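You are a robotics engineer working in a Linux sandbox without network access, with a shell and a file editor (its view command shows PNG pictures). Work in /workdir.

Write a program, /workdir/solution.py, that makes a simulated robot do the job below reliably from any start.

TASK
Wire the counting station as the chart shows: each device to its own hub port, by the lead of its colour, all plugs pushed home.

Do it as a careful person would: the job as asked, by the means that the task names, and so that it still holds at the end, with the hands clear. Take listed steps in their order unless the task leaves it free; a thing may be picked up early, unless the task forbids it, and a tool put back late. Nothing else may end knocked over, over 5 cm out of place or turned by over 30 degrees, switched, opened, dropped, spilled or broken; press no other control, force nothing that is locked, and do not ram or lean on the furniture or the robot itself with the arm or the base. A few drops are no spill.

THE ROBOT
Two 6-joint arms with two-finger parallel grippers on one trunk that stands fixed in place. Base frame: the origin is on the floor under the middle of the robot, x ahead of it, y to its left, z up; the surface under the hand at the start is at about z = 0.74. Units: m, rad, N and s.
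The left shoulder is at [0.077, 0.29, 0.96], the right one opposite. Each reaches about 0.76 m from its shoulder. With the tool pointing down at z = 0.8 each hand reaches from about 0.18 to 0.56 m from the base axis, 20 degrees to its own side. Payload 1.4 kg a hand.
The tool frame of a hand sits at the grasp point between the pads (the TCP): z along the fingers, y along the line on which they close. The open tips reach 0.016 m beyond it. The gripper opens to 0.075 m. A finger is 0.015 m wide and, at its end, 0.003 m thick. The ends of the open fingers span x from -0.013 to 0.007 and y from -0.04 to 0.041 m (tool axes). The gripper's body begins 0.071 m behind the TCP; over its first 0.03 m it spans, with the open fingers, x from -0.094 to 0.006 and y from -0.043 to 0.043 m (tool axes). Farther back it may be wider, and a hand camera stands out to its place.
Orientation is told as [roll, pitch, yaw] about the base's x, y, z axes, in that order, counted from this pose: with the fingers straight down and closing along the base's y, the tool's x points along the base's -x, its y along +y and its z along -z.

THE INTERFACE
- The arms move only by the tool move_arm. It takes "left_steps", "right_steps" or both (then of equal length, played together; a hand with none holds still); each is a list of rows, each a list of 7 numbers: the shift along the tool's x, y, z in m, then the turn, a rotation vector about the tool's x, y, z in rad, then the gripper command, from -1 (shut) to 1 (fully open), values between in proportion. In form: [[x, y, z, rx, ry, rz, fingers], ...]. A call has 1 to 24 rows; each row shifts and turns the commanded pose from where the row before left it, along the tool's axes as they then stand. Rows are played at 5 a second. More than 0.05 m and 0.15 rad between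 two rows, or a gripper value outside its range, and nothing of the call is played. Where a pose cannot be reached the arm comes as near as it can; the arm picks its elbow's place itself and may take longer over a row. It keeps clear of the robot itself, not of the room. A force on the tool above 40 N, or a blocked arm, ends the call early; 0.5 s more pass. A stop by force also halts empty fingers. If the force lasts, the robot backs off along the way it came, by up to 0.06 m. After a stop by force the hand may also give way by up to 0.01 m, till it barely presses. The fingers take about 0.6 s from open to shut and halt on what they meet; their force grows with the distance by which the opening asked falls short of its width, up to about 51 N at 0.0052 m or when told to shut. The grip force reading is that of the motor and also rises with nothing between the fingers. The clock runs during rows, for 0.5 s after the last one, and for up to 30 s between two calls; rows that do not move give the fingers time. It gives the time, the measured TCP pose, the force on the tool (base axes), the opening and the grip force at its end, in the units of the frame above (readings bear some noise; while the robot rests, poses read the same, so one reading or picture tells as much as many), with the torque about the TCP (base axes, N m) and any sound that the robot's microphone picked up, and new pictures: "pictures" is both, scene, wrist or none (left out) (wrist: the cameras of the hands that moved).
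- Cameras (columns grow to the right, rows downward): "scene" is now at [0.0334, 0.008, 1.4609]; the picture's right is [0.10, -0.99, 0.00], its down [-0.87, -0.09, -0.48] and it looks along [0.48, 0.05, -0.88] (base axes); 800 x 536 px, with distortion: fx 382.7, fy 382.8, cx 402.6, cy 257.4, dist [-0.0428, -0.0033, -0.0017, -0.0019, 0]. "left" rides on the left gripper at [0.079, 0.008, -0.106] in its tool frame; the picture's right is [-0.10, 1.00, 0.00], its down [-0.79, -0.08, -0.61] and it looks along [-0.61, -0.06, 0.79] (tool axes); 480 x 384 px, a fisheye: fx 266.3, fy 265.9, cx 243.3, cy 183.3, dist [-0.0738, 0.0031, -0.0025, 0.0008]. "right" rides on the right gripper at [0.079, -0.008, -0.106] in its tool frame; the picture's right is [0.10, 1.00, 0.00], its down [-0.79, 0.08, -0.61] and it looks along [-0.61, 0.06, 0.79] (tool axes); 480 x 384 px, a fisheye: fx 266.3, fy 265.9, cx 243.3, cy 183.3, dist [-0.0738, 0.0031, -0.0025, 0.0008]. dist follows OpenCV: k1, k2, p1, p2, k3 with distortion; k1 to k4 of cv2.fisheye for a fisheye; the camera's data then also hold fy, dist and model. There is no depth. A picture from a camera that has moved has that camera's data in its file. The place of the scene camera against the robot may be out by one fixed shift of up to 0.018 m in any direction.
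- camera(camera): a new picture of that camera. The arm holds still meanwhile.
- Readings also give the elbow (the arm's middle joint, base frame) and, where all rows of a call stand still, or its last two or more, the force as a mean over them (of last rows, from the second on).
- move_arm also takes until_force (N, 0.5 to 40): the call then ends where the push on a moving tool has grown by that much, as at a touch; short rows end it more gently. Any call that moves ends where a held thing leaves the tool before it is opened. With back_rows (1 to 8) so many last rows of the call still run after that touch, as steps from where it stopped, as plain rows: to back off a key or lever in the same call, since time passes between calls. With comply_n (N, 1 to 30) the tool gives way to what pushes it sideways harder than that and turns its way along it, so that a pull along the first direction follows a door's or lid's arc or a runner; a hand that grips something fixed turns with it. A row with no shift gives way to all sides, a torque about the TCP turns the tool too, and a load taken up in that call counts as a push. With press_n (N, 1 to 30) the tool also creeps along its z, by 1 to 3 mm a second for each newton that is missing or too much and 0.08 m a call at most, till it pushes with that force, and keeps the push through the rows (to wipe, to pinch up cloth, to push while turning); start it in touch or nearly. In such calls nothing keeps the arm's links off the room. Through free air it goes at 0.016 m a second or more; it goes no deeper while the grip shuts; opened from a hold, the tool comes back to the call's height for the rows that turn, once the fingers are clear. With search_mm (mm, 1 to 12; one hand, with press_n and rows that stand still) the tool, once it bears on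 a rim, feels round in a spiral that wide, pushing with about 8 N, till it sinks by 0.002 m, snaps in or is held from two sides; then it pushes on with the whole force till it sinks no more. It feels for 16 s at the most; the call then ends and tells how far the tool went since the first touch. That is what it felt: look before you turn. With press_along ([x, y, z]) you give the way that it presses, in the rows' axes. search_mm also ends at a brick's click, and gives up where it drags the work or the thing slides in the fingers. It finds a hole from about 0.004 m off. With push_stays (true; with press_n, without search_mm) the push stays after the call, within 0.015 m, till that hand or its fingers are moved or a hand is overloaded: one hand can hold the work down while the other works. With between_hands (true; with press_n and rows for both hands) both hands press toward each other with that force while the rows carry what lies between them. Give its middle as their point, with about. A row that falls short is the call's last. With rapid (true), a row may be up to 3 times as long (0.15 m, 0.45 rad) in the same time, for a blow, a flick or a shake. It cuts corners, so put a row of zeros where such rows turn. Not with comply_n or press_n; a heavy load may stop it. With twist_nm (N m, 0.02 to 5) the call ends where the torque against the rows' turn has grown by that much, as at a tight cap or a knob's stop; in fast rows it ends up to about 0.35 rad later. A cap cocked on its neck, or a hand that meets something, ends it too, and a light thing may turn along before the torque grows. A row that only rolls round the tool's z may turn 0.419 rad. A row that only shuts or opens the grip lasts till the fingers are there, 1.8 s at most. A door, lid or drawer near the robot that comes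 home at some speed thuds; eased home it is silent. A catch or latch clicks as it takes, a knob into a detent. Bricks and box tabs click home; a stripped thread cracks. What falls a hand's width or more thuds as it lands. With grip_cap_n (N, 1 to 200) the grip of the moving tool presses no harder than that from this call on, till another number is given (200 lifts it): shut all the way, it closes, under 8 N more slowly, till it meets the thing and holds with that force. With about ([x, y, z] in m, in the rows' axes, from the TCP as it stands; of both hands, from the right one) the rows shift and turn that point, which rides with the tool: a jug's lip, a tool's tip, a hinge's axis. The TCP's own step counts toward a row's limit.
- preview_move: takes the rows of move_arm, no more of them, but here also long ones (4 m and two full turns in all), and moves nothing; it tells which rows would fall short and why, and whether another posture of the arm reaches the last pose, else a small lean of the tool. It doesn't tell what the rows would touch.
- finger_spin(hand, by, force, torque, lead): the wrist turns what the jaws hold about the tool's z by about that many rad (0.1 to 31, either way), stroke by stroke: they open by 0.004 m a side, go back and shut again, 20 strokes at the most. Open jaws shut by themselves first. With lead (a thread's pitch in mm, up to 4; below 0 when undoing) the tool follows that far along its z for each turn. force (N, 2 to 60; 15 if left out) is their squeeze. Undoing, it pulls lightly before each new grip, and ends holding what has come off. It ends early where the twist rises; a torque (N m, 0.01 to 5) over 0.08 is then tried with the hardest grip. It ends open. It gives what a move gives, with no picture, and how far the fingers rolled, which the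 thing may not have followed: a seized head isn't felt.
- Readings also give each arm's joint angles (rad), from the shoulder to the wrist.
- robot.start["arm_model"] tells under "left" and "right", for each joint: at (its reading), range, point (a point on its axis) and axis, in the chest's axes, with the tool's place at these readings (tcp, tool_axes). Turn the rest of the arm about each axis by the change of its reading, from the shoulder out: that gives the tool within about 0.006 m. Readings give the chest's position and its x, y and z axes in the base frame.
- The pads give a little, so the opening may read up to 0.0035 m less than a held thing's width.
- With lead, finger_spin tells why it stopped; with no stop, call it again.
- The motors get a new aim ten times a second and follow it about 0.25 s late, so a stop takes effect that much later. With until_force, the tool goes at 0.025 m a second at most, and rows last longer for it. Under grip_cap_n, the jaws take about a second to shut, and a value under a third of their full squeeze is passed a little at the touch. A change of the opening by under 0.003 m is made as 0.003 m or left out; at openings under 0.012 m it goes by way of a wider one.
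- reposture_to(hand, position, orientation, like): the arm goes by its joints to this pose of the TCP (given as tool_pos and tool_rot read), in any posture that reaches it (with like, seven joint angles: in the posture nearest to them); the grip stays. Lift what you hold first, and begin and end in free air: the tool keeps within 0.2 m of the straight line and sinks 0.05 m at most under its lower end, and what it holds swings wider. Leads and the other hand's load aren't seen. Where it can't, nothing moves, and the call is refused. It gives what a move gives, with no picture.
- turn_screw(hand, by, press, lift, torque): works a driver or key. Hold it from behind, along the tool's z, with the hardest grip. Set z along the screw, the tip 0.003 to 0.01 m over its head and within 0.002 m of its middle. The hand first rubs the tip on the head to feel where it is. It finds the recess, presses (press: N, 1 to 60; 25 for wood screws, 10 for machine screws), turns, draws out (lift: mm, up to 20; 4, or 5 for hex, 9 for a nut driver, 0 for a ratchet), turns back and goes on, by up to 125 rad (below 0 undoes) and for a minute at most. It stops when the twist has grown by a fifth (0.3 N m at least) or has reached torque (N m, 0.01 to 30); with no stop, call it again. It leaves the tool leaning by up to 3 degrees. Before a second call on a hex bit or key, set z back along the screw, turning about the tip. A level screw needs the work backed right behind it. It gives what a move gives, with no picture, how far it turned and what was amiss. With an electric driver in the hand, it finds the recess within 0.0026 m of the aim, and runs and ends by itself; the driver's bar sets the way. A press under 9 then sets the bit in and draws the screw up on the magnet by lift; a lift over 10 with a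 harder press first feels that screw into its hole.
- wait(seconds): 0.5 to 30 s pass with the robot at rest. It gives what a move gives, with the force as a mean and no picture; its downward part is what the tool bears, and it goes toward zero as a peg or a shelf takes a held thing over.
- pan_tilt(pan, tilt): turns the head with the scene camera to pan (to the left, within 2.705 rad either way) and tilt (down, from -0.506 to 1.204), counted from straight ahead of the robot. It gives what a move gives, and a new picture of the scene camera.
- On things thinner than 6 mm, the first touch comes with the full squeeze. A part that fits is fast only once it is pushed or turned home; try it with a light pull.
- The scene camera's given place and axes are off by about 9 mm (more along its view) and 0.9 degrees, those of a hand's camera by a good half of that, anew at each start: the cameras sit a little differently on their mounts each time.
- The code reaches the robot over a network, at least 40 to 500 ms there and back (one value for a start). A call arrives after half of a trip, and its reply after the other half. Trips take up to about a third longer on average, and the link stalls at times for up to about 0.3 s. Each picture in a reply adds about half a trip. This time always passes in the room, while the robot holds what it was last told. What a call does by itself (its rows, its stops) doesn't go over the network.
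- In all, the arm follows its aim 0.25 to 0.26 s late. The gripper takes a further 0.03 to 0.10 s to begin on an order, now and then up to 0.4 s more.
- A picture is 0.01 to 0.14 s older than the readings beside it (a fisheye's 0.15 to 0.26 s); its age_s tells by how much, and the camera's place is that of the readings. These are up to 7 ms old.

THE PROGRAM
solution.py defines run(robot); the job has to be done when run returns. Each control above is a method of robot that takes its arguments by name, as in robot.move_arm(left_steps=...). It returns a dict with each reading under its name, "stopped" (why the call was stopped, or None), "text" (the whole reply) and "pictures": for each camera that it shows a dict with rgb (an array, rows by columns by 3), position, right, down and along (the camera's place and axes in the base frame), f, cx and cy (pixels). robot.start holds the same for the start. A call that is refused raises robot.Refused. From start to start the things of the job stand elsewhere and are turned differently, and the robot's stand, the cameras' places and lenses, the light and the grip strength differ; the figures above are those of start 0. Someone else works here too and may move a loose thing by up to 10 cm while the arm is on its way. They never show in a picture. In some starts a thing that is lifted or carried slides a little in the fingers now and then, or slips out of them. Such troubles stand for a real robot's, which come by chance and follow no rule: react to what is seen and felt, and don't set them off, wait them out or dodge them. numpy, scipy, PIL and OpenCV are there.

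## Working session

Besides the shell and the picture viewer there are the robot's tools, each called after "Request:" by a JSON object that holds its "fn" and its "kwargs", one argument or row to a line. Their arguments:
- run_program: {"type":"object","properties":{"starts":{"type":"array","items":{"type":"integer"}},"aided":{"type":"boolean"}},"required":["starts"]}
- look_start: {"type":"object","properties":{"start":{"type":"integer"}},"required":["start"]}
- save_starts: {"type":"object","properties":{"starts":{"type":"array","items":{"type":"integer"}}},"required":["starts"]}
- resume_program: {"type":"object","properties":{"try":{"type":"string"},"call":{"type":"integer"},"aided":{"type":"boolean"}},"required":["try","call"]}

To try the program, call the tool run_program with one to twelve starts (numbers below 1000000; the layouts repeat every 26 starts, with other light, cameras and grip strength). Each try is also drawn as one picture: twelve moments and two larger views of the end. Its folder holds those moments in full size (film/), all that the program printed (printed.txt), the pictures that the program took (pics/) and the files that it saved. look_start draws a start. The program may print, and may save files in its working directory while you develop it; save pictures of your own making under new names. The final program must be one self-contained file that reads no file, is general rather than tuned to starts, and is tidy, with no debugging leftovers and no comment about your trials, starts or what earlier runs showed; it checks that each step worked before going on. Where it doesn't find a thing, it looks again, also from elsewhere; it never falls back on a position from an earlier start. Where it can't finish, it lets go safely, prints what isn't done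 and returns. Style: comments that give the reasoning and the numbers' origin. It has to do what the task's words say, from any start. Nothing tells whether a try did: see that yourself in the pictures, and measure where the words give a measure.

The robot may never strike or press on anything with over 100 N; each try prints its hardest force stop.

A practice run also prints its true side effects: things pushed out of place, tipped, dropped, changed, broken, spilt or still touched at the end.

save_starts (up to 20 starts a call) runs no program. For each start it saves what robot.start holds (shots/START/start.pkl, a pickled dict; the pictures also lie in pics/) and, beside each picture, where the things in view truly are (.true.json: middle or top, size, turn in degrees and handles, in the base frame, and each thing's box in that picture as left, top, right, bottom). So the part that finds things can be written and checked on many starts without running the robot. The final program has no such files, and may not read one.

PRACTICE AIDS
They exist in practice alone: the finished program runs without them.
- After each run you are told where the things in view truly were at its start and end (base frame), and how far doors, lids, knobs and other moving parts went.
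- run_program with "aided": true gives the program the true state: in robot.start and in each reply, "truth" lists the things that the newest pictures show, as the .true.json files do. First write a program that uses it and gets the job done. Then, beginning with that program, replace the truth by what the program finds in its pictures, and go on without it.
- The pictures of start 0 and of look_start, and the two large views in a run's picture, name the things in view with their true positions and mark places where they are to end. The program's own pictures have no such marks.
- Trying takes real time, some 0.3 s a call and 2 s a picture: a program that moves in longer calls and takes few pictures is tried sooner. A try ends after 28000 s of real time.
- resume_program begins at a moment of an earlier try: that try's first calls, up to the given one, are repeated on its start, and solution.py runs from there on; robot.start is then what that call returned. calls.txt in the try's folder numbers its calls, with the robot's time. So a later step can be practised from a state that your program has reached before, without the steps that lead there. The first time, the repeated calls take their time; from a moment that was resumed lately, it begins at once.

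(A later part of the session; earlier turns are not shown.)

```bash
cd /workdir; cat dev/p2_arm.py
```

```text
# ---------------------------------------------------------------------------
# An arm. Its readings are degrees off, mostly by a fixed error in each joint, by
# sag and by play. Every hand picture that shows labels refines a model of these
# errors, so that poses can be given and read in the station's frame.
# ---------------------------------------------------------------------------
JOINTS = [0, 1, 3, 4, 5, 6]     # the readings list seven; the third is a dummy
OPEN_WIDTH = 0.075
PLAY = 0.0025                   # half the play in the base joint, rad
OFFSETS, SAG, LAG, MOUNT, STAND = slice(0, 6), slice(6, 12), 12, slice(13, 19), slice(19, 25)
USUAL_ERRORS = np.r_[np.zeros(6), 0, 0.009, 0.002, 0.03, 0.06, 0, PLAY, np.zeros(12)]
ERROR_SPREAD = np.r_[0.015, 0.015, 0.015, 0.05, 0.05, 0.07,         # joint zeros, rad
                     1e-6, 0.01, 0.01, 0.06, 0.06, 0.06,            # sag, rad for each m of lever
                     0.001,                                         # play
                     [0.004] * 3, [0.006] * 3,                      # hand camera on its mount
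                     0.015, 0.015, 0.003, 0.004, 0.003, 0.015]      # robot against the station
STIFFNESS = np.array([80, 80, 80, 10, 10, 10])      # N m for each rad that a joint trails its command
JOINT_SCATTER = np.array([0.001, 0.0007, 0.001, 0.002, 0.002, 0.002])   # what the model leaves, rad
FINGERTIPS = np.array([[0.005, 0.039, 0.016], [0.005, -0.039, 0.016]])  # the open fingers' ends, as the camera sees them


SAFE_Z = 0.15                   # with the tool this high, the whole hand clears every device


def hand_shape(opening):
    """Spheres (x, y, z, radius) in the tool's frame that outline the hand, from the pictures and the robot's data."""
    h = opening / 2
    tip, knee, heel = (0.005, h + 0.002, 0.016), (0.012, h + 0.006, -0.022), (0.008, h + 0.024, -0.058)
    nose, brow = (-0.018, h + 0.003, -0.001), (-0.088, h + 0.012, -0.06)
    front, back = (-0.094, 0.046, -0.071), (0.008, 0.05, -0.071)
    lines = [(tip, knee), (knee, heel), (tip, nose), (nose, brow), (nose, heel), (brow, heel),
             (front, back), (front, (-0.094, 0, -0.071)), (back, (0.008, 0.05, -0.1))]
    points = np.concatenate([np.linspace(a, b, 8) for a, b in lines])
    points = np.r_[points, points * [1, -1, 1]]
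    return np.r_[np.c_[points, np.zeros(len(points))], [CAMERA_BALL, (-0.04, 0, -0.15, 0.05)]]


CAMERA_BALL = (0.079, 0, -0.106, 0.026)


def box_gaps(points, boxes):
    """Each point's distance from the nearest of these boxes, which stand on the table."""
    x, y, z = (points[:, axis, None] for axis in range(3))
    outside = [np.maximum(boxes[:, 0] - x, x - boxes[:, 1]), np.maximum(boxes[:, 2] - y, y - boxes[:, 3]), z - boxes[:, 4]]
    return np.linalg.norm(np.maximum(outside, 0), axis=0).min(1)


def twists_at(frame, axes, points):
    """Columns: how the frame moves, in its own axes, for a turn about each of these lines."""
    back = frame[:3, :3].T
    return np.vstack([back @ np.cross(axes, frame[:3, 3] - points).T, back @ axes.T])


class Arm:
    def __init__(self, robot, side):
        self.robot, self.side = robot, side
        self.sign = 1 if side == "left" else -1
        model, start = robot.start["arm_model"][side], robot.start
        chest = pose(np.array(start["chest axes"], float).T, start["chest position"])
        self.home = np.array(model["at"])[JOINTS]
        self.limits = np.array(model["range"])[JOINTS]
        self.points = apply(chest, np.array(model["point"])[JOINTS])
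        self.axes = unit(np.array(model["axis"])[JOINTS] @ chest[:3, :3].T)
        self.tool = chest @ pose(Rotation.from_matrix(np.array(model["tool_axes"]).T).as_matrix(), model["tcp"])
        self.errors = USUAL_ERRORS.copy()
        self.covariance = np.diag(ERROR_SPREAD ** 2)
        self.sightings, self.tip_sightings = [], ([], [])
        self.station = None
        self.base = shift(0, 0, -TABLE_Z)   # the base frame in the station's, once that is found
        self.local = np.eye(4)      # what the last picture showed beyond the model
        self.joints, self.slack = self.home, 0.0
        self.sounds = []
        self.note(start)
        self.command = self.read
        self.opening = self.width

    # -- kinematics ---------------------------------------------------------
    def chain(self, joints):
        """The tool's pose in the base frame, and the joints' axes and points."""
        frame, axes, points = np.eye(4), [], []
        for axis, point, angle in zip(self.axes, self.points, joints - self.home):
            axes.append(frame[:3, :3] @ axis)
            points.append(apply(frame, point))
            rotation = turn(axis * angle)
            frame = frame @ pose(rotation, point - rotation @ point)
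        return frame @ self.tool, np.array(axes), np.array(points)

    def true_chain(self, joints, slack):
        """As chain, with the errors and in the station's frame; also each joint's lever for sag."""
        tool, axes, points = self.chain(joints)
        down, hand = [0, 0, -1], apply(tool, [-0.035, 0, -0.11])
        levers = (axes * np.cross(hand - points, down)).sum(1)
        levers[:3] += (axes[:3] * np.cross(points[3] - points[:3], down)).sum(1)
        true = joints + self.errors[OFFSETS] + self.errors[SAG] * levers
        true[0] -= self.errors[LAG] * slack
        stand = twist_pose(self.errors[STAND]) @ self.base
        true_tool, axes, points = self.chain(true)
        return stand @ true_tool, axes @ stand[:3, :3].T, apply(stand, points), levers, tool

    def solve(self, goal, joints=None, margin=0.03):
        """Joint readings at which the tool truly is at the goal; None if it is out of reach."""
        joints = self.joints if joints is None else joints
        goal = inverse(self.local) @ goal
        for _ in range(40):
            tool, axes, points, _, _ = self.true_chain(joints, self.slack)
            miss = pose_twist(inverse(tool) @ goal)
            if np.abs(miss).max() < 5e-5:
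                return joints
            jacobian = twists_at(tool, axes, points)
            step = np.linalg.solve(jacobian.T @ jacobian + 1e-5 * np.eye(6), jacobian.T @ miss)
            moved = np.clip(joints + step * min(1, 0.5 / np.abs(step).max()),
                            self.limits[:, 0] + margin, self.limits[:, 1] - margin)
            if np.abs(moved - joints).max() < 1e-5:
                break
            joints = moved
        return None

    def reaches(self, *goals, margin=0.08):
        joints = self.home
        for goal in goals:
            # A quick test first: the last joint turns the hand by 2.06 rad from the arm's bearing at most.
            x, y, _ = goal[:3, 3] - apply(self.base, self.points[0])
            if np.hypot(x, y) > 0.68 or abs(hand_angles(goal)[2] - np.arctan2(y, x)) > 2.25:
                return False
            joints = self.solve(goal, joints, margin)
            if joints is None:
                return False
        return True

    def clearance(self, tool, opening, boxes):
        """The hand's least distance from the boxes, the table (but for the fingers) and the robot's own stand."""
        shape = hand_shape(opening)
        points, radii = apply(tool, shape[:, :3]), shape[:, 3]
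        # The stand's plate begins 0.16 m ahead of the base's origin and is 0.83 m high; the arm keeps off it.
        x, y, z = apply(inverse(self.base), points).T
        stand = np.maximum(np.maximum(x - 0.165, z - 0.835), np.abs(y) - 0.43) - radii
        table = (points[:, 2] - radii)[shape[:, 2] < -0.03]
        return min((box_gaps(points, boxes) - radii).min(), stand.min(), table.min() - 0.004)

    # -- readings -----------------------------------------------------------
    def note(self, reply):
        side = self.side
        joints = np.array(reply[side + "_joint angles"])[JOINTS]
        self.slack = np.clip(self.slack + (joints[0] - self.joints[0]) / PLAY, -1, 1)
        self.joints = joints
        self.read = pose(hand_axes(*reply[side + "_tool_rot"]), reply[side + "_tool_pos"])
        self.width = reply[side + "_width"]
        if reply.get("heard"):
            self.sounds.append(str(reply["heard"]))

    @property
    def pose(self):
        true, _, _, _, told = self.true_chain(self.joints, self.slack)
        return self.local @ true @ inverse(told) @ self.read

    def camera_model(self, joints, slack, told_camera):
        """The camera's modelled pose, its Jacobian in the errors, and the scatter around it."""
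        true, axes, points, levers, told = self.true_chain(joints, slack)
        camera = true @ inverse(told) @ told_camera @ twist_pose(self.errors[MOUNT])
        by_joint = twists_at(camera, axes, points)
        jacobian = np.c_[by_joint, by_joint * levers, -slack * by_joint[:, 0], np.eye(6),
                         np.vstack([camera[:3, :3].T, np.zeros((3, 3))]),
                         twists_at(camera, np.eye(3), np.zeros((3, 3)))]
        scatter = (by_joint * JOINT_SCATTER ** 2) @ by_joint.T + np.diag([2e-4] * 3 + [5e-4] * 3) ** 2
        return camera, jacobian, scatter

    def look(self, reply=None, hidden=None):
        """A hand picture, located against the labels. The model learns from it."""
        if reply is None or self.side not in reply["pictures"]:
            reply = self.robot.camera(camera=self.side)
        view = View(reply["pictures"][self.side])
        state = (self.joints, self.slack, view.told)
        self.told_mount = inverse(self.read) @ view.told
        view.pose, jacobian, scatter = self.camera_model(*state)
        doubt = jacobian @ self.covariance @ jacobian.T + scatter
        information, gradient, view.marks = self.station.locate(view, doubt, hidden and hidden(view))
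        if view.marks >= 25:
            keep = np.eye(6) - information @ np.linalg.inv(information + np.linalg.inv(scatter))
            self.sightings.append((state, view.pose, keep @ information, keep @ gradient))
            self.calibrate()
            self.local = view.pose @ inverse(self.camera_model(*state)[0])
        else:
            view.pose = self.local @ self.camera_model(*state)[0]
        return view

    @property
    def mount(self):
        """The camera in the tool's frame."""
        return self.told_mount @ twist_pose(self.errors[MOUNT])

    def note_fingertips(self, view):
        """Find the open fingers' ends against the table: they tie the camera to the tool."""
        grid = np.stack(np.meshgrid(*[np.arange(-30, 30, 0.25)] * 2), -1)
        for tip, sightings in zip(FINGERTIPS, self.tip_sightings):
            expected, behind = view.pixels(apply(inverse(self.mount), [tip, tip - [0, 0, 0.01]]))
            if not -0.24 < view.on_level(expected, 0)[0, 0] < -0.03:
                continue
            ahead = unit(expected - behind)
            pixels = expected + grid[..., :1] * ahead + grid[..., 1:] * ahead[::-1] * [1, -1]
            value = sample(view.value, pixels)
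            dark, bright = np.percentile(value, 2), np.median(value[:, -40:])
            _, parts = cv2.connectedComponents((value < 0.55 * dark + 0.45 * bright).astype(np.uint8))
            finger = parts == np.bincount(parts[:, 0], minlength=2)[1:].argmax() + 1
            widths = finger.sum(0)
            end = int((widths > 4).sum())
            # A finger is a narrow wedge; anything else is dark background that merged with it.
            if bright > 1.7 * dark and 50 < end < 225 and 12 < widths[end - 16] < 44 > widths[end - 48] / 1.7:
                sightings.append(pixels[int(round(np.nonzero(finger[:, end - 16:end])[0].mean())), end])
        self.eye = view
        self.calibrate()

    def fingertip_pixels(self):
        """The ends' places in the picture, once two sightings of each agree."""
        places = []
        for sightings in map(np.array, self.tip_sightings):
            agreeing = [sightings[np.linalg.norm(sightings - one, axis=1) < 1.5] for one in sightings]
            if max(map(len, agreeing), default=0) < 2:
                return None
            places.append(max(agreeing, key=len).mean(0))
        return np.array(places)

    def calibrate(self):
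        """Least squares of the arm's errors over all pictures so far."""
        tips = self.fingertip_pixels()
        for _ in range(3 if len(self.sightings) < 8 else 1):
            information = np.diag(ERROR_SPREAD ** -2.0)
            gradient = information @ (self.errors - USUAL_ERRORS)
            for state, seen, weight, slope in self.sightings:
                camera, jacobian, _ = self.camera_model(*state)
                miss = pose_twist(inverse(seen) @ camera)
                trust = 1 / (1 + miss @ weight @ miss / 30)     # pictures in contact or amiss count less
                information += trust * jacobian.T @ weight @ jacobian
                gradient += trust * jacobian.T @ (weight @ miss + slope)
            if tips is not None:
                jacobian, miss = slopes(lambda twist: (self.eye.pixels(
                    apply(inverse(self.mount @ twist_pose(twist)), FINGERTIPS)) - tips).ravel() / 0.5, TWIST_STEPS)
                information[MOUNT, MOUNT] += jacobian.T @ jacobian
                gradient[MOUNT] += jacobian.T @ miss
            self.covariance = np.linalg.inv(information)
            self.errors = self.errors - self.covariance @ gradient

    # -- motion -------------------------------------------------------------
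    def play(self, rows, picture=False, may_stop=False):
        """Send rows of (shift, turn) at the present opening, and follow the commanded pose."""
        grip = float(np.clip(2 * self.opening / OPEN_WIDTH - 1, -1, 1))
        for first in range(0, len(rows), 24):
            part, last = rows[first:first + 24], first + 24 >= len(rows)
            reply = self.robot.move_arm(**{self.side + "_steps": [[*map(float, row), grip] for row in part]},
                                        pictures="wrist" if picture and last else "none")
            self.note(reply)
            for row in part:
                self.command = self.command @ twist_pose(np.asarray(row, float))
            # After a stop the robot goes on from where it is.
            why = reply["stopped"] or ("out of reach" in reply["text"] and "out of reach")
            if why:
                self.command = self.read
                if not may_stop:
                    raise Trouble(f"the {self.side} arm stopped ({why})")
                break
        return reply

    def rows_to(self, commands, speed):
        rows, now = [], self.command
        for goal in commands:
            travel, swing = goal[:3, 3] - now[:3, 3], rotvec(now[:3, :3].T @ goal[:3, :3])
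            count = int(max(np.linalg.norm(travel) / min(speed / 5, 0.048),
                            np.linalg.norm(swing) / min(speed * 0.9, 0.14)) + 1)
            for _ in range(count):
                rows.append(np.r_[now[:3, :3].T @ travel, swing] / count)
                now = now @ twist_pose(rows[-1])
        return rows

    def shifted(self, step):
        """The present command moved by a shift in the station's frame."""
        return inverse(self.base) @ step @ self.base @ self.command

    def joints_for(self, goal, near=None):
        for joints in (near, self.home):
            joints = self.solve(goal, joints)
            if joints is not None:
                return joints
        raise Trouble(f"the {self.side} hand cannot reach {goal[:3, 3].round(3)}")

    def command_for(self, goal, push=None):
        """The pose to command; push is a force and its point in the tool, for which the joints are wound up."""
        joints = self.joints_for(goal)
        if push is not None:
            tool, axes, points, _, _ = self.true_chain(joints, self.slack)
            joints = joints + np.cross(axes, apply(tool, push[1]) - points) @ push[0] / STIFFNESS
        return self.chain(joints)[0]

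    def move(self, *goals, speed=0.2, rest=0, picture=False):
        """Go through true poses; speed in m/s. The yaw never passes 180 degrees, which no wrist can."""
        commands, now, joints = [], self.pose, self.joints
        for goal in goals:
            a, b = (np.r_[frame[:3, 3], hand_angles(frame)] for frame in (now, goal))
            count = int(max(np.linalg.norm((b - a)[:3]) / min(speed / 5, 0.048),
                            np.linalg.norm((b - a)[3:]) / min(speed * 0.9, 0.14)) * 1.1 + 1)
            way = [joints]
            for point in np.linspace(a, b, count + 1)[1:]:
                way.append(self.solve(pose(hand_axes(*point[3:]), point[:3]), way[-1]))
                if way[-1] is None:     # the straight way leaves the reach; the way by the joints never does
                    way = np.linspace(joints, self.joints_for(goal, joints), count + 1)
                    break
            commands += [self.chain(step)[0] for step in way[1:]]
            now, joints = goal, way[-1]
        return self.play(self.rows_to(commands, speed) + [np.zeros(6)] * (rest + picture), picture)

    def travel(self, goal, height=SAFE_Z, **options):
        """Straight up, across at that height, and straight down to the goal."""
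        self.local = np.eye(4)
        return self.move(self.highest(self.pose, height), self.highest(goal, height), goal, **options)

    def highest(self, frame, height):
        """The pose raised as near to that height as the arm can."""
        for z in np.arange(height, frame[2, 3], -0.02):
            if self.reaches(raised(frame, z), margin=0.04):
                return raised(frame, z)
        return frame

    def grip(self, opening, rest=1, **options):
        self.opening = opening
        return self.play([np.zeros(6)] * rest, **options)

    def settle(self, goal, tolerance=0.0006, tries=5):
        """Friction leaves the tool millimetres off: add what is missing to the command."""
        for _ in range(tries):
            miss = pose_twist(inverse(self.pose) @ goal)
            if np.linalg.norm(miss[:3]) < tolerance and np.linalg.norm(miss[3:]) < 0.02:
                return True
            self.play(self.rows_to([self.command @ twist_pose(0.8 * miss)], 0.05))
        return False

    def park(self):
        """Up and out to the side, clear of the head camera's view and of the other arm."""
        place, angles = [0.22, 0.47 * self.sign, TABLE_Z + 0.25], [0, -0.3, 0]
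        aside = pose(hand_axes(*angles), place)
        if np.linalg.norm(self.read[:3, 3] - place) < 0.03:
            return
        self.local = np.eye(4)
        self.move(self.highest(self.pose, SAFE_Z), self.base @ aside, speed=0.24)
        # This makes the commanded pose exactly known again, whatever stops there were.
        self.note(self.robot.reposture_to(hand=self.side, position=place, orientation=angles))
        self.command = aside
```

```bash
cd /workdir; cat dev/p3_plug.py
```

```text
# ---------------------------------------------------------------------------
# Plugs. A plug's frame lies in the middle of its body's front, which is flush
# with the device once it is home; x runs along the metal tip, z is up in the port.
# ---------------------------------------------------------------------------
BODY, CONE = 0.028, 0.009    # lengths of every plug's body and of the cone behind it


class Shape:
    """A rounded body with a metal tip before it and a cone for the cable behind it (sizes in mm)."""

    def __init__(self, width, height, corner, tip, tip_width, tip_height):
        self.width, self.height, self.tip = np.array([width, height, tip]) / 1000
        self.round = width == height
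        angles = np.radians([a + 90 * quarter for quarter in range(4) for a in (0, 30, 60, 90)])
        ring = np.c_[np.cos(angles), np.sin(angles)]
        centres = np.repeat([[1, 1], [-1, 1], [-1, -1], [1, -1]], 4, 0) * [width / 2 - corner, height / 2 - corner]
        self.body = np.array([[x, *point] for bend in np.radians([0, 45, 90])
                              for x in (corner * (np.sin(bend) - 1), corner * (1 - np.sin(bend)) - 1000 * BODY)
                              for point in centres + ring * corner * np.cos(bend)]) / 1000
        self.cone = np.array([[x, *(point * radius)] for point in ring
                              for x, radius in ((-BODY, 0.004), (-BODY - CONE, 0.0026))])
        self.cable = np.array([[x, *(point * radius)] for point in ring
                               for x, radius in ((-BODY - CONE, 0.0023), (-BODY - CONE - 0.012, 0.005))])
        self.stub = np.array([[x, *(point * 0.0018)] for point in ring for x in (-BODY - CONE, -BODY - CONE - 0.014)])
        self.metal = np.array([[x, y * tip_width / 2, z * tip_height / 2]
                               for x in (0, tip) for y in (1, -1) for z in (1, -1)]) / 1000
        self.middle = np.array([-BODY / 2, 0, 0])


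SHAPES = {"flat": Shape(16.8, 9.4, 1.9, 9, 12, 4.5), "square": Shape(14.8, 11.9, 1.9, 13, 12, 8),
          "slim": Shape(12.7, 7.8, 1.6, 7, 8.3, 2.6), "barrel": Shape(10.7, 10.7, 3.5, 9, 5.5, 5.5),
          "jack": Shape(9.7, 9.7, 3.1, 14, 3.5, 3.5)}


def hull(pixels):
    """Indices of the convex outline of these pixels."""
    return cv2.convexHull(pixels.astype(np.float32), returnPoints=False)[:, 0]


def depth_inside(pixels, outline):
    """How far inside the convex outline of a set of points each pixel is; below 0 outside."""
    corners = outline[hull(outline)]
    sides = unit(np.roll(corners, -1, 0) - corners)
    gaps = pixels[:, None] - corners
    return (sides[:, 0] * gaps[..., 1] - sides[:, 1] * gaps[..., 0]).min(1)


def paint(canvas, pixels, value=1.0):
    cv2.fillConvexPoly(canvas, np.round(pixels[hull(pixels)] * 16).astype(np.int32), value, cv2.LINE_8, 4)


class Plug:
    def __init__(self, colour, kind, frame):
        self.colour, self.kind, self.frame = colour, kind, frame
        self.shape = SHAPES[kind]
        self.fill = self.score = 0.0    # share and area (mm2) of its silhouette that showed its colour
        self.match = 0.0        # share of its outline that the last picture bore out

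    @property
    def middle(self):
        return apply(self.frame, self.shape.middle)

    @property
    def on_edge(self):
        return not self.shape.round and abs(self.frame[2, 2]) < 0.7

    @property
    def across(self):
        """Its size between fingers that come from above."""
        return self.shape.height if self.on_edge else self.shape.width

    def silhouette(self, view, margin):
        canvas = np.zeros(view.value.shape, np.float32)
        for part in (self.shape.body, self.shape.cone, self.shape.stub):
            paint(canvas, view.project(apply(self.frame, part)))
        return cv2.dilate(canvas, np.ones((2 * margin + 1,) * 2))

    def outline(self, view):
        """Points of the plug's frame on its coloured outline, with their pixels and outward normals."""
        shape = self.shape
        body, cone, cable, metal = (view.project(apply(self.frame, part))
                                    for part in (shape.body, shape.cone, shape.cable, shape.metal))
        from_front = apply(inverse(self.frame), view.pose[:3, 3])[0] > 0
        found = []
        for part, pixels, covers in ((shape.body, body, [cone, cable] + [metal] * bool(from_front)),
                                     (shape.cone, cone, [body, cable])):
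            order = hull(pixels)
            order = np.r_[order, order[0]]
            sides = np.diff(pixels[order], axis=0)
            run = np.r_[0, np.cumsum(np.linalg.norm(sides, axis=1))]
            stations = np.arange(0.5, run[-1], 1.5)
            points = np.stack([np.interp(stations, run, column) for column in part[order].T], 1)
            at = view.project(apply(self.frame, points))
            normals = unit(sides[np.searchsorted(run, stations) - 1])[:, ::-1] * [1, -1]
            free = np.all([depth_inside(at, cover) < -1.2 for cover in covers], axis=0)
            found.append((points[free], at[free], normals[free]))
        return [np.concatenate(columns) for columns in zip(*found)]

    def fit(self, view, spread, reaches=(5, 3, 2, 2), pivot=None):
        """Refine the pose on the colour's edges; spread is its doubt, as a twist about the pivot."""
        centre = shift(*(self.shape.middle if pivot is None else pivot))
        expected, prior = self.frame @ centre, np.diag(np.asarray(spread, float) ** -2)
        for reach in reaches:
            points, pixels, normals = self.outline(view)
            found = view.edges(view.masks[self.colour], pixels, normals, reach)
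            good = np.isfinite(found)
            if good.sum() < 8:
                self.match = 0.0
                return self
            points, normals = points[good] - centre[:3, 3], normals[good]
            targets = pixels[good] + found[good, None] * normals
            for _ in range(2):
                now = self.frame @ centre
                jacobian, miss = slopes(lambda twist: (
                    (view.project(apply(now @ twist_pose(twist), points)) - targets) * normals).sum(1), TWIST_STEPS)
                weight = 1 / (1 + (miss / (0.3 * reach)) ** 2) / 0.7 ** 2
                step = -np.linalg.solve(jacobian.T @ (weight[:, None] * jacobian) + prior,
                                        jacobian.T @ (weight * miss) + prior @ pose_twist(inverse(expected) @ now))
                self.frame = now @ twist_pose(step) @ inverse(centre)
        self.match = np.exp(-((miss + jacobian @ step) / 0.9) ** 2).sum() / len(good)
        return self


def lying(colour, kind, middle, yaw, on_edge=False):
    shape = SHAPES[kind]
    height = shape.width if on_edge else shape.height
    frame = pose(euler(on_edge * np.pi / 2, 0, yaw), [middle[0], middle[1], height / 2])
    return Plug(colour, kind, frame @ shift(*-shape.middle))


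def device_mask(view):
    """The pixels that show devices above a lying plug's height: their labels have the plugs' colours."""
    rows, columns = view.value.shape
    rays = view.rays(np.stack(np.meshgrid(np.arange(0.5, columns, 2), np.arange(0.5, rows, 2)), -1))
    hit = np.zeros(len(rays), bool)
    for x0, x1, y0, y1, height in DEVICES:
        a, b = ((corner - view.pose[:3, 3]) / rays for corner in ([x0, y0, 0.012], [x1, y1, height]))
        hit |= np.maximum(np.minimum(a, b).max(1), 0) < np.maximum(a, b).min(1)
    return cv2.resize(hit.reshape(rows // 2, -1).astype(np.float32), (columns, rows))


def search(view, colour, kinds, hidden, area):
    """Every reading of what may be a plug of this colour in an area (x from, x to, y from, y to)."""
    # Its colour speaks for a plug, grey against it; what is hidden or shows another lead says nothing.
    signed = (view.masks[colour] + sum(view.masks.values()) - 1).clip(max=1) * (1 - hidden)
    # Seen from above in 2 mm cells, a plug is a spot that is thicker than the 4 mm cable.
    grid = np.stack(np.meshgrid(np.arange(area[0], area[1], 0.002), np.arange(area[2], area[3], 0.002), [0.005]), -1)
    grid = grid[:, :, 0]
    thickness = cv2.GaussianBlur(sample(np.maximum(signed, 0), view.project(grid)), (0, 0), 2.2)
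    found = []
    for _ in range(6):
        peak = np.unravel_index(thickness.argmax(), thickness.shape)
        if thickness[peak] < 0.5:
            break
        thickness[np.linalg.norm(grid - grid[peak], axis=2) < 0.016] = 0
        found += match_at(view, signed, colour, kinds, grid[peak])
    return [plug for plug in found if plug.fill > 0.5 and plug.match > 0.4]


def share_out(readings, kinds):
    """One plug of each kind, each in a place of its own, such that they explain the most."""
    def worth(plugs):
        plugs = [plug for plug in plugs if plug]
        if len(plugs) == 2 and np.linalg.norm(plugs[0].middle - plugs[1].middle) < 0.011:
            return -1
        return sum(plug.score for plug in plugs)

    choices = product(*[[None] + [plug for plug in readings if plug.kind == kind] for kind in kinds])
    return dict(zip(kinds, max(choices, key=worth)))


def match_at(view, signed, colour, kinds, spot):
    """For each kind and way of lying, the plug near the spot whose silhouette covers the most colour."""
    centre = view.project(spot)
    scale = np.linalg.norm(view.project(spot + 0.001 * view.pose[:3, 0]) - centre)      # px for a mm
    zoom, half, slack = 1.5 / scale, 68, 15     # work at 1.5 px for a mm
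    patch = cv2.warpAffine(signed, np.array([[zoom, 0, half + slack - zoom * centre[0]],
                                             [0, zoom, half + slack - zoom * centre[1]]]), (2 * (half + slack) + 1,) * 2)

    def trial(kind, on_edge, middle, yaw):
        plug = lying(colour, kind, middle, yaw, on_edge)
        origin = view.project(plug.middle)
        canvas = np.zeros((2 * half + 1,) * 2, np.float32)
        # The cone and the first of the cable tell the back from the front.
        for part, weight in ((plug.shape.stub, 0.6), (plug.shape.cone, 1), (plug.shape.body, 1)):
            paint(canvas, (view.project(apply(plug.frame, part)) - origin) * zoom + half, weight)
        _, covered, _, at = cv2.minMaxLoc(cv2.matchTemplate(patch, canvas, cv2.TM_CCORR))
        middle = view.on_level(centre + (np.array(at) - slack) / zoom, plug.middle[2])[0]
        return covered, covered / canvas.sum(), middle, yaw

    plugs = []
    for kind in kinds:
        for on_edge in (False, True)[:2 - SHAPES[kind].round]:
            rough = max((trial(kind, on_edge, spot, yaw) for yaw in np.radians(np.arange(0, 360, 15))),
                        key=lambda result: result[0])
            for back in (0, np.pi):
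                covered, fill, middle, yaw = max((trial(kind, on_edge, rough[2], rough[3] + back + change)
                                                  for change in (-0.12, 0, 0.12)), key=lambda result: result[0])
                plug = lying(colour, kind, middle, yaw, on_edge).fit(view, LYING_SPREAD, (3, 2, 2))
                # Standing on edge is the rarer way to lie, so it has to be clearly better.
                plug.fill, plug.score = fill, covered / 1.5 ** 2 * (0.6 + 0.4 * plug.match) * (1 - 0.06 * on_edge)
                plugs.append(plug)
    return plugs


LYING_SPREAD = [0.004, 0.004, 0.001, 0.01, 0.01, 0.1]
```

```bash
cd /workdir; cat dev/p4_hold.py
```

```text
# ---------------------------------------------------------------------------
# Taking a plug, carrying it and pushing it home
# ---------------------------------------------------------------------------
FINGER_ROOM = 0.013     # opening beyond a plug's width: more than the aim's error, less than a neighbour's gap
PAD_GIVE = 0.0013       # by this much the opening reads less than a held plug's width
FINGER_END = np.array([0.005, 0, 0.016])    # between the fingers' ends, in the tool's frame


def port_frame(port):
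    return shift(0, PORTS[port][1], PORT_Z)


class Grasp:
    """A way to take a plug by its sides. Only a hand that leans back over the cable can plug it in."""

    def __init__(self, arm, pitch, reverse=False, roll=0.0):
        self.arm, self.pitch, self.reverse, self.roll = arm, pitch, reverse, roll

    def tool(self, plug):
        """The tool's pose, with the fingers' ends 1 mm over the level of the plug's underside."""
        axes = euler(self.roll, 0, heading(plug.frame)) @ hand_axes(0, self.pitch, np.pi * self.reverse)
        # From behind, the rear third is held, so that the fingers stay off the device when the plug is home.
        end = apply(plug.frame, [-0.013 if self.reverse else -0.019, 0, 0])
        underside = 0 if end[2] < 0.02 else end[2] - plug.shape.height / 2
        end[2] = underside + 0.001 + abs(np.sin(self.roll)) * (plug.across + FINGER_ROOM) / 2
        return pose(axes, end - axes @ FINGER_END)

    def fits(self, plug, boxes, room=0.005):
        tool = self.tool(plug)
        return (self.arm.clearance(tool, plug.across + FINGER_ROOM, boxes) > room
                and self.arm.reaches(tool, shift(0, 0, 0.05) @ tool))


class Hold:
    """A plug that a hand closes on."""

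    def __init__(self, grasp, plug):
        self.arm, self.plug, self.grasp = grasp.arm, plug, grasp
        self.held = None        # the plug's frame in the tool's

    def tool(self, frame):
        return frame @ inverse(self.held)

    def look(self, reply=None):
        """A hand picture; the held plug is kept from being taken for a part of its label."""
        def hidden(view):
            self.plug.frame = view.pose @ inverse(self.arm.mount) @ self.held
            return self.plug.silhouette(view, 5)

        view = self.arm.look(reply, hidden)
        self.plug.frame = self.arm.pose @ self.held
        return view

    def take(self):
        """From a hover to fingers shut on the plug. Each look corrects what the last move missed."""
        arm, plug = self.arm, self.plug
        goal = self.grasp.tool(plug)
        arm.move(shift(0, 0, 0.014) @ goal, speed=0.1)
        for _ in range(4):
            arm.settle(shift(0, 0, 0.014) @ goal, 0.002, 2)
            # Aimed 2 mm too deep, the fingers' ends surely come down on the table.
            lower = shift(0, 0, -0.014 - 0.002 * (plug.middle[2] < 0.02))
            reply = arm.play(arm.rows_to([arm.shifted(lower)], 0.04) + [np.zeros(6)], picture=True)
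            plug.fit(arm.look(reply), [0.002, 0.003, 0.0007, 0.01, 0.01, 0.05])
            if plug.match < 0.3:
                raise Trouble("the plug is not between the fingers")
            goal = self.grasp.tool(plug)
            miss = pose(euler(0, 0, -heading(plug.frame)))[:3, :3] @ (apply(arm.pose, FINGER_END) - apply(goal, FINGER_END))
            if abs(miss[0]) < 0.003 and abs(miss[1]) < 0.0045 and miss[2] < 0.0035:
                break
            arm.play(arm.rows_to([arm.shifted(shift(0, 0, 0.016))], 0.08))
        else:
            raise Trouble("the fingers do not come down beside the plug")
        self.held = inverse(arm.pose) @ plug.frame
        arm.grip(0, rest=3)
        self.square_up()

    def square_up(self):
        """Closing pads centre the plug and turn its sides to theirs."""
        along = unit(self.held[:3, 0] * [1, 0, 1])
        across = 2 if self.plug.on_edge else 1
        axes = np.c_[along, along, along]
        axes[:, across] = [0, np.sign(self.held[1, across]), 0]
        axes[:, 3 - across] = np.cross(axes[:, (4 - across) % 3], axes[:, (5 - across) % 3])
        middle = apply(self.held, self.plug.shape.middle) * [1, 0, 1]
        self.held = pose(axes, middle) @ shift(*-self.plug.shape.middle)

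    def carry(self, frame, height, speed=0.14):
        """Up to that height, across and down. The pause lets a hanging lead stop swinging."""
        arm, goal = self.arm, self.tool(frame)
        arm.local = np.eye(4)
        arm.move(arm.highest(arm.pose, height), arm.highest(goal, height), speed=speed, rest=3)
        self.check()
        arm.move(goal, speed=0.1)
        self.check()

    def check(self):
        if self.arm.width < 0.004:
            raise Trouble("the plug slipped out")

    def lay(self):
        """Down until the fingers' ends are on the table, and let go."""
        arm = self.arm
        arm.move(shift(0, 0, -0.001 - apply(arm.pose, FINGER_END)[2]) @ arm.pose, speed=0.06)
        self.let_go()

    def let_go(self):
        arm = self.arm
        arm.grip(arm.width + FINGER_ROOM, rest=2)
        arm.play(arm.rows_to([arm.shifted(shift(0, 0, 0.035))], 0.06))

    def measure(self, reply=None):
        """Where the plug sits in the fingers. Its background must not be its label, which has its colour."""
        view, plug = self.look(reply), self.plug
        start = plug.frame
        plug.fit(view, [0.0015, 0.0007, 0.001, 0.02, 0.05, 0.02])
        if plug.match < 0.6:    # it has slid or tipped in the fingers
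            trials = [Plug(plug.colour, plug.kind, start @ twist_pose(np.array([x, 0, z, 0, tip, 0])))
                      for x in (-0.005, 0, 0.005) for z in (-0.004, 0, 0.004) for tip in (-0.25, 0, 0.25)]
            self.plug = plug = max((trial.fit(view, [0.005, 0.0007, 0.004, 0.02, 0.2, 0.02]) for trial in trials),
                                   key=lambda trial: trial.match)
            if plug.match < 0.45:
                raise Trouble("the plug does not sit well in the fingers")
        self.held = inverse(self.arm.pose) @ plug.frame

    def insert(self, home):
        """Bring the tip to the port by light pecks, each aimed by a picture of the last; then push home."""
        arm, length = self.arm, self.plug.shape.tip
        aim = np.zeros(3)       # what friction and sag take from a move, added to the next one

        def command(depth, force=0.0):
            goal = self.tool(shift(*(aim + [depth - length, 0, 0])) @ home)
            return arm.command_for(goal, (np.array([force, 0, 0]), apply(self.held, [length, 0, 0])))

        def tip_after(rows, **options):
            self.look(arm.play(rows + [np.zeros(6)], picture=True, **options))
            self.check()
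            return apply(self.plug.frame, [length, 0, 0]) - home[:3, 3]

        def peck():
            arm.play(arm.rows_to([command(-0.012)], 0.08))
            return tip_after(arm.rows_to([command(-0.002), command(0.004, 1)], 0.015))

        tip = tip_after(arm.rows_to([command(-0.02), command(-0.007)], 0.05))
        aim[1:] -= 0.7 * tip[1:]
        for _ in range(14):
            tip = peck()
            if tip[0] > 0.002 or np.linalg.norm(tip[1:]) < 0.001:
                if tip_after(arm.rows_to([command(length, 7)], 0.04), may_stop=True)[0] > 0.002:
                    break
            aim[1:] -= 0.6 * tip[1:]
        else:
            raise Trouble("the tip does not find the port")
        arm.sounds.clear()
        for force in (17, 23, 29):
            push = arm.rows_to([command(length, force)], 0.06)
            back = [pose_twist(inverse(twist_pose(row))) for row in push[::-1]]
            tip = tip_after(push + [np.zeros(6)] + back, may_stop=True)
            if any("snap" in sound for sound in arm.sounds):
                break
        else:
            if tip[0] < length - 0.0015:
                raise Trouble("the plug does not go home")
        arm.play(arm.rows_to([command(length)], 0.05), may_stop=True)
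        self.let_go()
```

```bash
cd /workdir; cat dev/p5_job.py; cat harness.py
```

```text
# ---------------------------------------------------------------------------
# The job
# ---------------------------------------------------------------------------
TABLE_AREA = (-0.26, 0.14, -0.62, 0.62)     # where leads are looked for: all that lies before the chart
PLUG_GAP = 0.048        # a free lead springs back to a U this wide, the flat plug on the left
CALIBRATION_POSES = [   # x, y, z, pitch, yaw for the left hand: they show labels and move every joint
    (-0.13, 0.14, 0.13, -0.5, -0.2), (-0.13, 0.22, 0.07, -0.55, -0.9), (-0.07, 0.05, 0.05, -0.65, 0),
    (-0.12, 0, 0.06, -0.4, 0.8), (-0.11, 0.06, 0.11, -0.1, 0)]
SPARE_POSES = [(-0.15, y, 0.1, -0.2, 0) for y in (0.1, 0.2, 0.02, 0.3, 0.15, 0.25)]


class Lead:
    def __init__(self, colour, ports):
        self.colour = colour
        self.hub, self.device = sorted(ports, key=lambda port: PORTS[port][0] != "hub")
        self.ports = [self.hub, self.device]
        # Every cable is 0.10 to 0.13 m longer than the way between its ports.
        self.length = abs(PORTS[self.hub][1] - PORTS[self.device][1]) + 0.12
        self.long = self.length > 0.3
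        self.cells = np.zeros((0, 2))   # where the head camera last saw its colour on the table
        self.wrong = []                 # readings of plugs that the fingers or a closer look disproved

    def footprint(self, plug, anchored):
        """Points of the table that the lead covers when this plug is laid down there."""
        back = 0.07 if anchored else 0.025 + self.length / 2
        side = 0 if anchored else -PLUG_GAP if plug.kind == "flat" else PLUG_GAP
        points = [[x, y, 0] for x in np.arange(0.01, -back, -0.015) for y in np.linspace(0, side, 3)]
        return apply(pose(euler(0, 0, heading(plug.frame)), plug.frame[:3, 3]), points)[:, :2]


class Job:
    def __init__(self, robot):
        self.robot = robot
        self.arms = [Arm(robot, "left"), Arm(robot, "right")]
        self.station, self.view, self.hold = None, None, None
        self.leads, self.home = [], set()       # home: the ports that hold their plug

    # -- looking ------------------------------------------------------------
    def prepare(self):
        """Find the station, and learn each arm's errors from its labels."""
        for arm in self.arms:
            arm.opening = OPEN_WIDTH
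            arm.park()
        for head in (None, (0, 1.0), (0.3, 1.0), (-0.3, 1.0), (0, 0.75)):
            reply = self.robot.pan_tilt(pan=head[0], tilt=head[1]) if head else self.robot.camera(camera="scene")
            self.view = View(reply["pictures"]["scene"])
            self.station = find_station(self.view)
            if self.station:
                break
        else:
            raise Trouble("the station is not in sight")
        self.leads = [Lead(colour, [port for port, own in enumerate(self.station.colours) if own == colour])
                      for colour in COLOURS]
        for arm in self.arms:
            arm.station, arm.base = self.station, inverse(self.station.frame)
            for count, (x, y, z, pitch, yaw) in enumerate(CALIBRATION_POSES + SPARE_POSES):
                if count >= len(CALIBRATION_POSES) and arm.fingertip_pixels() is not None:
                    break
                arm.local = np.eye(4)
                goal = pose(hand_axes(0, pitch, yaw * arm.sign), [x, y * arm.sign, z])
                arm.note_fingertips(arm.look(arm.move(goal, picture=True)))
            arm.park()

    def survey(self):
        """A head picture with both arms out of the way."""
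        for arm in self.arms:
            arm.park()
        view = View(self.robot.camera(camera="scene")["pictures"]["scene"])
        view.pose, self.view = self.view.pose, view
        free = 1 - device_mask(view)
        for lead in self.leads:
            # A cable is two pixels wide here and pales by the blur; specks of grain are shorter than it.
            _, parts, sizes, _ = cv2.connectedComponentsWithStats((view.tints[lead.colour] * free > 0.7).astype(np.uint8))
            pixels = np.argwhere((parts > 0) & (sizes[parts, cv2.CC_STAT_AREA] > 12))[:, ::-1]
            cells = view.on_level(pixels, 0.004)[:, :2] if len(pixels) else np.zeros((0, 2))
            lead.cells = cells[np.all((cells > TABLE_AREA[::2]) & (cells < TABLE_AREA[1::2]), axis=1)]

    def loose_plugs(self, view, lead, area):
        """The lead's plugs that lie in an area of this picture, by their ports."""
        hidden = device_mask(view)
        for port in self.home & set(lead.ports):
            hidden = np.maximum(hidden, Plug(lead.colour, PORTS[port][2], port_frame(port)).silhouette(view, 2))
        ports = [port for port in lead.ports if port not in self.home]
        kinds = [PORTS[port][2] for port in ports]
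        readings = [plug for plug in search(view, lead.colour, kinds, hidden, area)
                    if not any(plug.kind == other.kind and plug.on_edge == other.on_edge
                               and np.linalg.norm(plug.middle - other.middle) < 0.012 for other in lead.wrong)]
        return dict(zip(ports, share_out(readings, kinds).values()))

    def find(self, lead, port):
        """A loose plug: by the head camera, else by the hands' cameras, which also see beside the devices."""
        plug = self.loose_plugs(self.view, lead, TABLE_AREA)[port]
        for y in sorted((0.45, 0.27, 0.09, -0.09, -0.27, -0.45), key=lambda y: abs(y - PORTS[port][1])):
            if plug:
                break
            arm = self.engage(self.arms[y < 0])
            view = arm.look(arm.travel(pose(hand_axes(0, 0, 0), [-0.09, y, SAFE_Z]), picture=True))
            plug = self.loose_plugs(view, lead, (*TABLE_AREA[:2], y - 0.17, y + 0.17))[port]
        if not plug:
            lead.wrong.clear()
            raise Trouble("the plug is not in sight")
        return plug

    def engage(self, arm):
        """One arm works at a time."""
        self.arms[arm is self.arms[0]].park()
        return arm

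    # -- planning -----------------------------------------------------------
    def boxes(self, but=None):
        """What the hand has to keep clear of: the devices and the plugs in them."""
        plugs = [(-BODY - CONE, 0, PORTS[port][1] - 0.009, PORTS[port][1] + 0.009, PORT_Z + 0.006)
                 for port in self.home if port != but]
        return np.array([*DEVICES, *plugs])

    def arms_for(self, *ys):
        return self.arms if sum(ys) > 0 else self.arms[::-1]

    def direct_grasp(self, plug, port, room=0.005):
        """A grasp with which the plug can be both taken and pushed home, or None."""
        if plug.on_edge:
            return None
        at_home = Plug(plug.colour, plug.kind, port_frame(port))
        for arm in self.arms_for(plug.middle[1], PORTS[port][1]):
            for pitch in (-0.65, -0.76, -0.5):
                grasp = Grasp(arm, pitch)
                if grasp.fits(plug, self.boxes(port), room) and grasp.fits(at_home, self.boxes(port), 0.002):
                    return grasp
        return None

    def anchor(self, lead):
        """Where the cable leaves the lead's plug that is home, if one is."""
        return next((np.array([-BODY - CONE, PORTS[port][1]]) for port in lead.ports if port in self.home), None)

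    def detour(self, lead, plug, port, keep_free=None):
        """A grasp, and a free spot where the plug can be laid so that it can then be taken for plugging in."""
        anchor = self.anchor(lead)
        taken = [other.cells for other in self.leads if other is not lead] + [np.array([[1.0, 0]])]
        taken = cKDTree(np.concatenate(taken + ([keep_free] if keep_free is not None else [])))
        spots = []
        for x, y, yaw in product((-0.07, -0.1, -0.13), np.arange(-0.45, 0.46, 0.02), np.radians(np.arange(-105, 106, 15))):
            spot = lying(plug.colour, plug.kind, (x, y), yaw)
            cover = lead.footprint(spot, anchor is not None)
            if anchor is not None and np.linalg.norm(cover[-1] - anchor) > lead.length - 0.09:
                continue
            gaps = np.minimum(taken.query(cover)[0], box_gaps(np.c_[cover, 0 * cover[:, 0]], self.boxes()))
            beyond = np.maximum(0, np.maximum(-0.22 - cover[:, 0], np.abs(cover[:, 1]) - 0.5))
            cost = (np.maximum(0, 0.035 - gaps).sum() + 0.5 * beyond.sum()
                    + 0.3 * np.linalg.norm(spot.middle - plug.middle) + 0.03 * abs(yaw))
            spots.append((cost, len(spots), spot))
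        boxes, spots = self.boxes(), [spot for _, _, spot in sorted(spots)]
        for roll in (0, 0.25, -0.25):
            grasps = [Grasp(arm, pitch, reverse, roll) for pitch in (-0.6, -0.3, 0) for reverse in (False, True)
                      for arm in self.arms_for(plug.middle[1])]
            grasps = [grasp for grasp in grasps if grasp.fits(plug, boxes)]
            # The cable may swing the plug round by some 20 degrees once it is let go.
            for swings in ((-0.35, 0.35), (0,), ()) if grasps else ():
                for spot in spots:
                    grasp = next((grasp for grasp in grasps if grasp.fits(spot, boxes)), None)
                    if grasp and all(self.direct_grasp(lying(plug.colour, plug.kind, spot.middle,
                                                             heading(spot.frame) + swing), port) for swing in swings):
                        return grasp, spot
        raise Trouble("no grasp reaches the plug")

    def berth(self, lead, port):
        """Points of the table that the lead will cover once this plug is home."""
        y = PORTS[port][1]
        if self.anchor(lead) is None:
            other = y - PLUG_GAP if port == lead.hub else y + PLUG_GAP
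        else:
            other = self.anchor(lead)[1]
        return np.array(list(product(np.arange(-0.2, -0.02, 0.015), np.linspace(y, other, 12))))

    # -- acting -------------------------------------------------------------
    def fetch(self, lead, port, keep_free=None):
        """Take a loose plug. Returns the spot to lay it at, or None if it can go straight into its port."""
        plug = self.find(lead, port)
        for _ in range(4):
            grasp, spot = self.direct_grasp(plug, port) if keep_free is None else None, None
            if not grasp:
                grasp, spot = self.detour(lead, plug, port, keep_free)
            arm = self.engage(grasp.arm)
            arm.opening = plug.across + FINGER_ROOM
            view = arm.look(arm.travel(shift(0, 0, 0.04) @ grasp.tool(plug), picture=True))
            x, y, _ = plug.middle
            seen = self.loose_plugs(view, lead, (x - 0.07, x + 0.07, y - 0.07, y + 0.07))[port]
            if not seen:
                lead.wrong.append(plug)
                raise Trouble("the plug is not where it was seen")
            same = (np.linalg.norm(seen.middle - plug.middle) < 0.015 and seen.on_edge == plug.on_edge
                    and abs(wrap(heading(seen.frame) - heading(plug.frame))) < 0.3)
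            plug = seen
            if same and grasp.fits(plug, self.boxes(), 0.001):
                break
        else:
            raise Trouble("the looks at the plug do not agree")
        self.hold = Hold(grasp, plug)
        self.hold.take()
        if abs(arm.width + PAD_GIVE - plug.across) > 0.0013:
            if arm.width > 0.004:
                lead.wrong.append(plug)
            raise Trouble(f"the fingers hold {1000 * arm.width:.1f} mm, which is not the plug")
        lead.wrong.clear()
        return spot

    def carrying_height(self, lead):
        """A free short lead hangs clear of the table at 0.3 m; an anchored one just has to pass over the rest."""
        if self.anchor(lead) is not None:
            return 0.11
        return 0.25 if lead.long else 0.3

    def lay_at(self, lead, spot):
        self.hold.carry(shift(0, 0, 0.015) @ spot.frame, self.carrying_height(lead))
        self.hold.lay()
        self.hold = None

    def connect(self, lead, port):
        """One step towards having this plug home: clear its berth, turn it the right way, or plug it in."""
        self.survey()
        berth = self.berth(lead, port)
        for other in self.leads:
            if other is not lead and not other.long and self.anchor(other) is None and len(other.cells):
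                if (cKDTree(berth).query(other.cells)[0] < 0.02).sum() > 10:
                    return self.lay_at(other, self.fetch(other, other.hub, keep_free=berth))
        spot = self.fetch(lead, port)
        if spot:
            return self.lay_at(lead, spot)
        hold, home = self.hold, port_frame(port)
        # Tipped nose down before the port, the plug is seen against the table.
        gate = shift(-0.06, 0, 0.015) @ home
        hold.carry(gate @ pose(turn([0, 0.3, 0])), self.carrying_height(lead))
        hold.measure()
        hold.insert(home)
        self.hold = None
        self.home.add(port)

    def let_go(self):
        """After trouble: set down what a hand holds, and clear the hands."""
        hold, self.hold = self.hold, None
        if hold and hold.arm.opening == 0:
            arm = hold.arm
            if arm.width > 0.004 and apply(arm.pose, FINGER_END)[2] > 0.008:
                arm.move(shift(min(0, -0.08 - arm.pose[0, 3]), 0, 0) @ arm.pose, speed=0.05)
                hold.lay()
            else:
                hold.let_go()

    def steps(self):
        """The order of the plugs, such that each cable is laid over finished ones and none is drawn from under another.

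        The short leads lie on each other's side, so both hub plugs go first. The long ones lie
        beside their devices, and are carried from there over the short ones to the hub.
        """
        short = sorted((lead for lead in self.leads if not lead.long), key=lambda lead: lead.hub)
        return ([(lead, lead.hub) for lead in short] + [(lead, lead.device) for lead in short[::-1]]
                + [(lead, port) for lead in self.leads if lead.long for port in (lead.device, lead.hub)])

    def work(self):
        for lead, port in self.steps():
            for _ in range(7):
                if port in self.home:
                    break
                try:
                    self.connect(lead, port)
                except Trouble as trouble:
                    print(f"{lead.colour} {PORTS[port][2]} plug: {trouble}")
                    self.let_go()
        self.survey()cat: harness.py: No such file or directory
```

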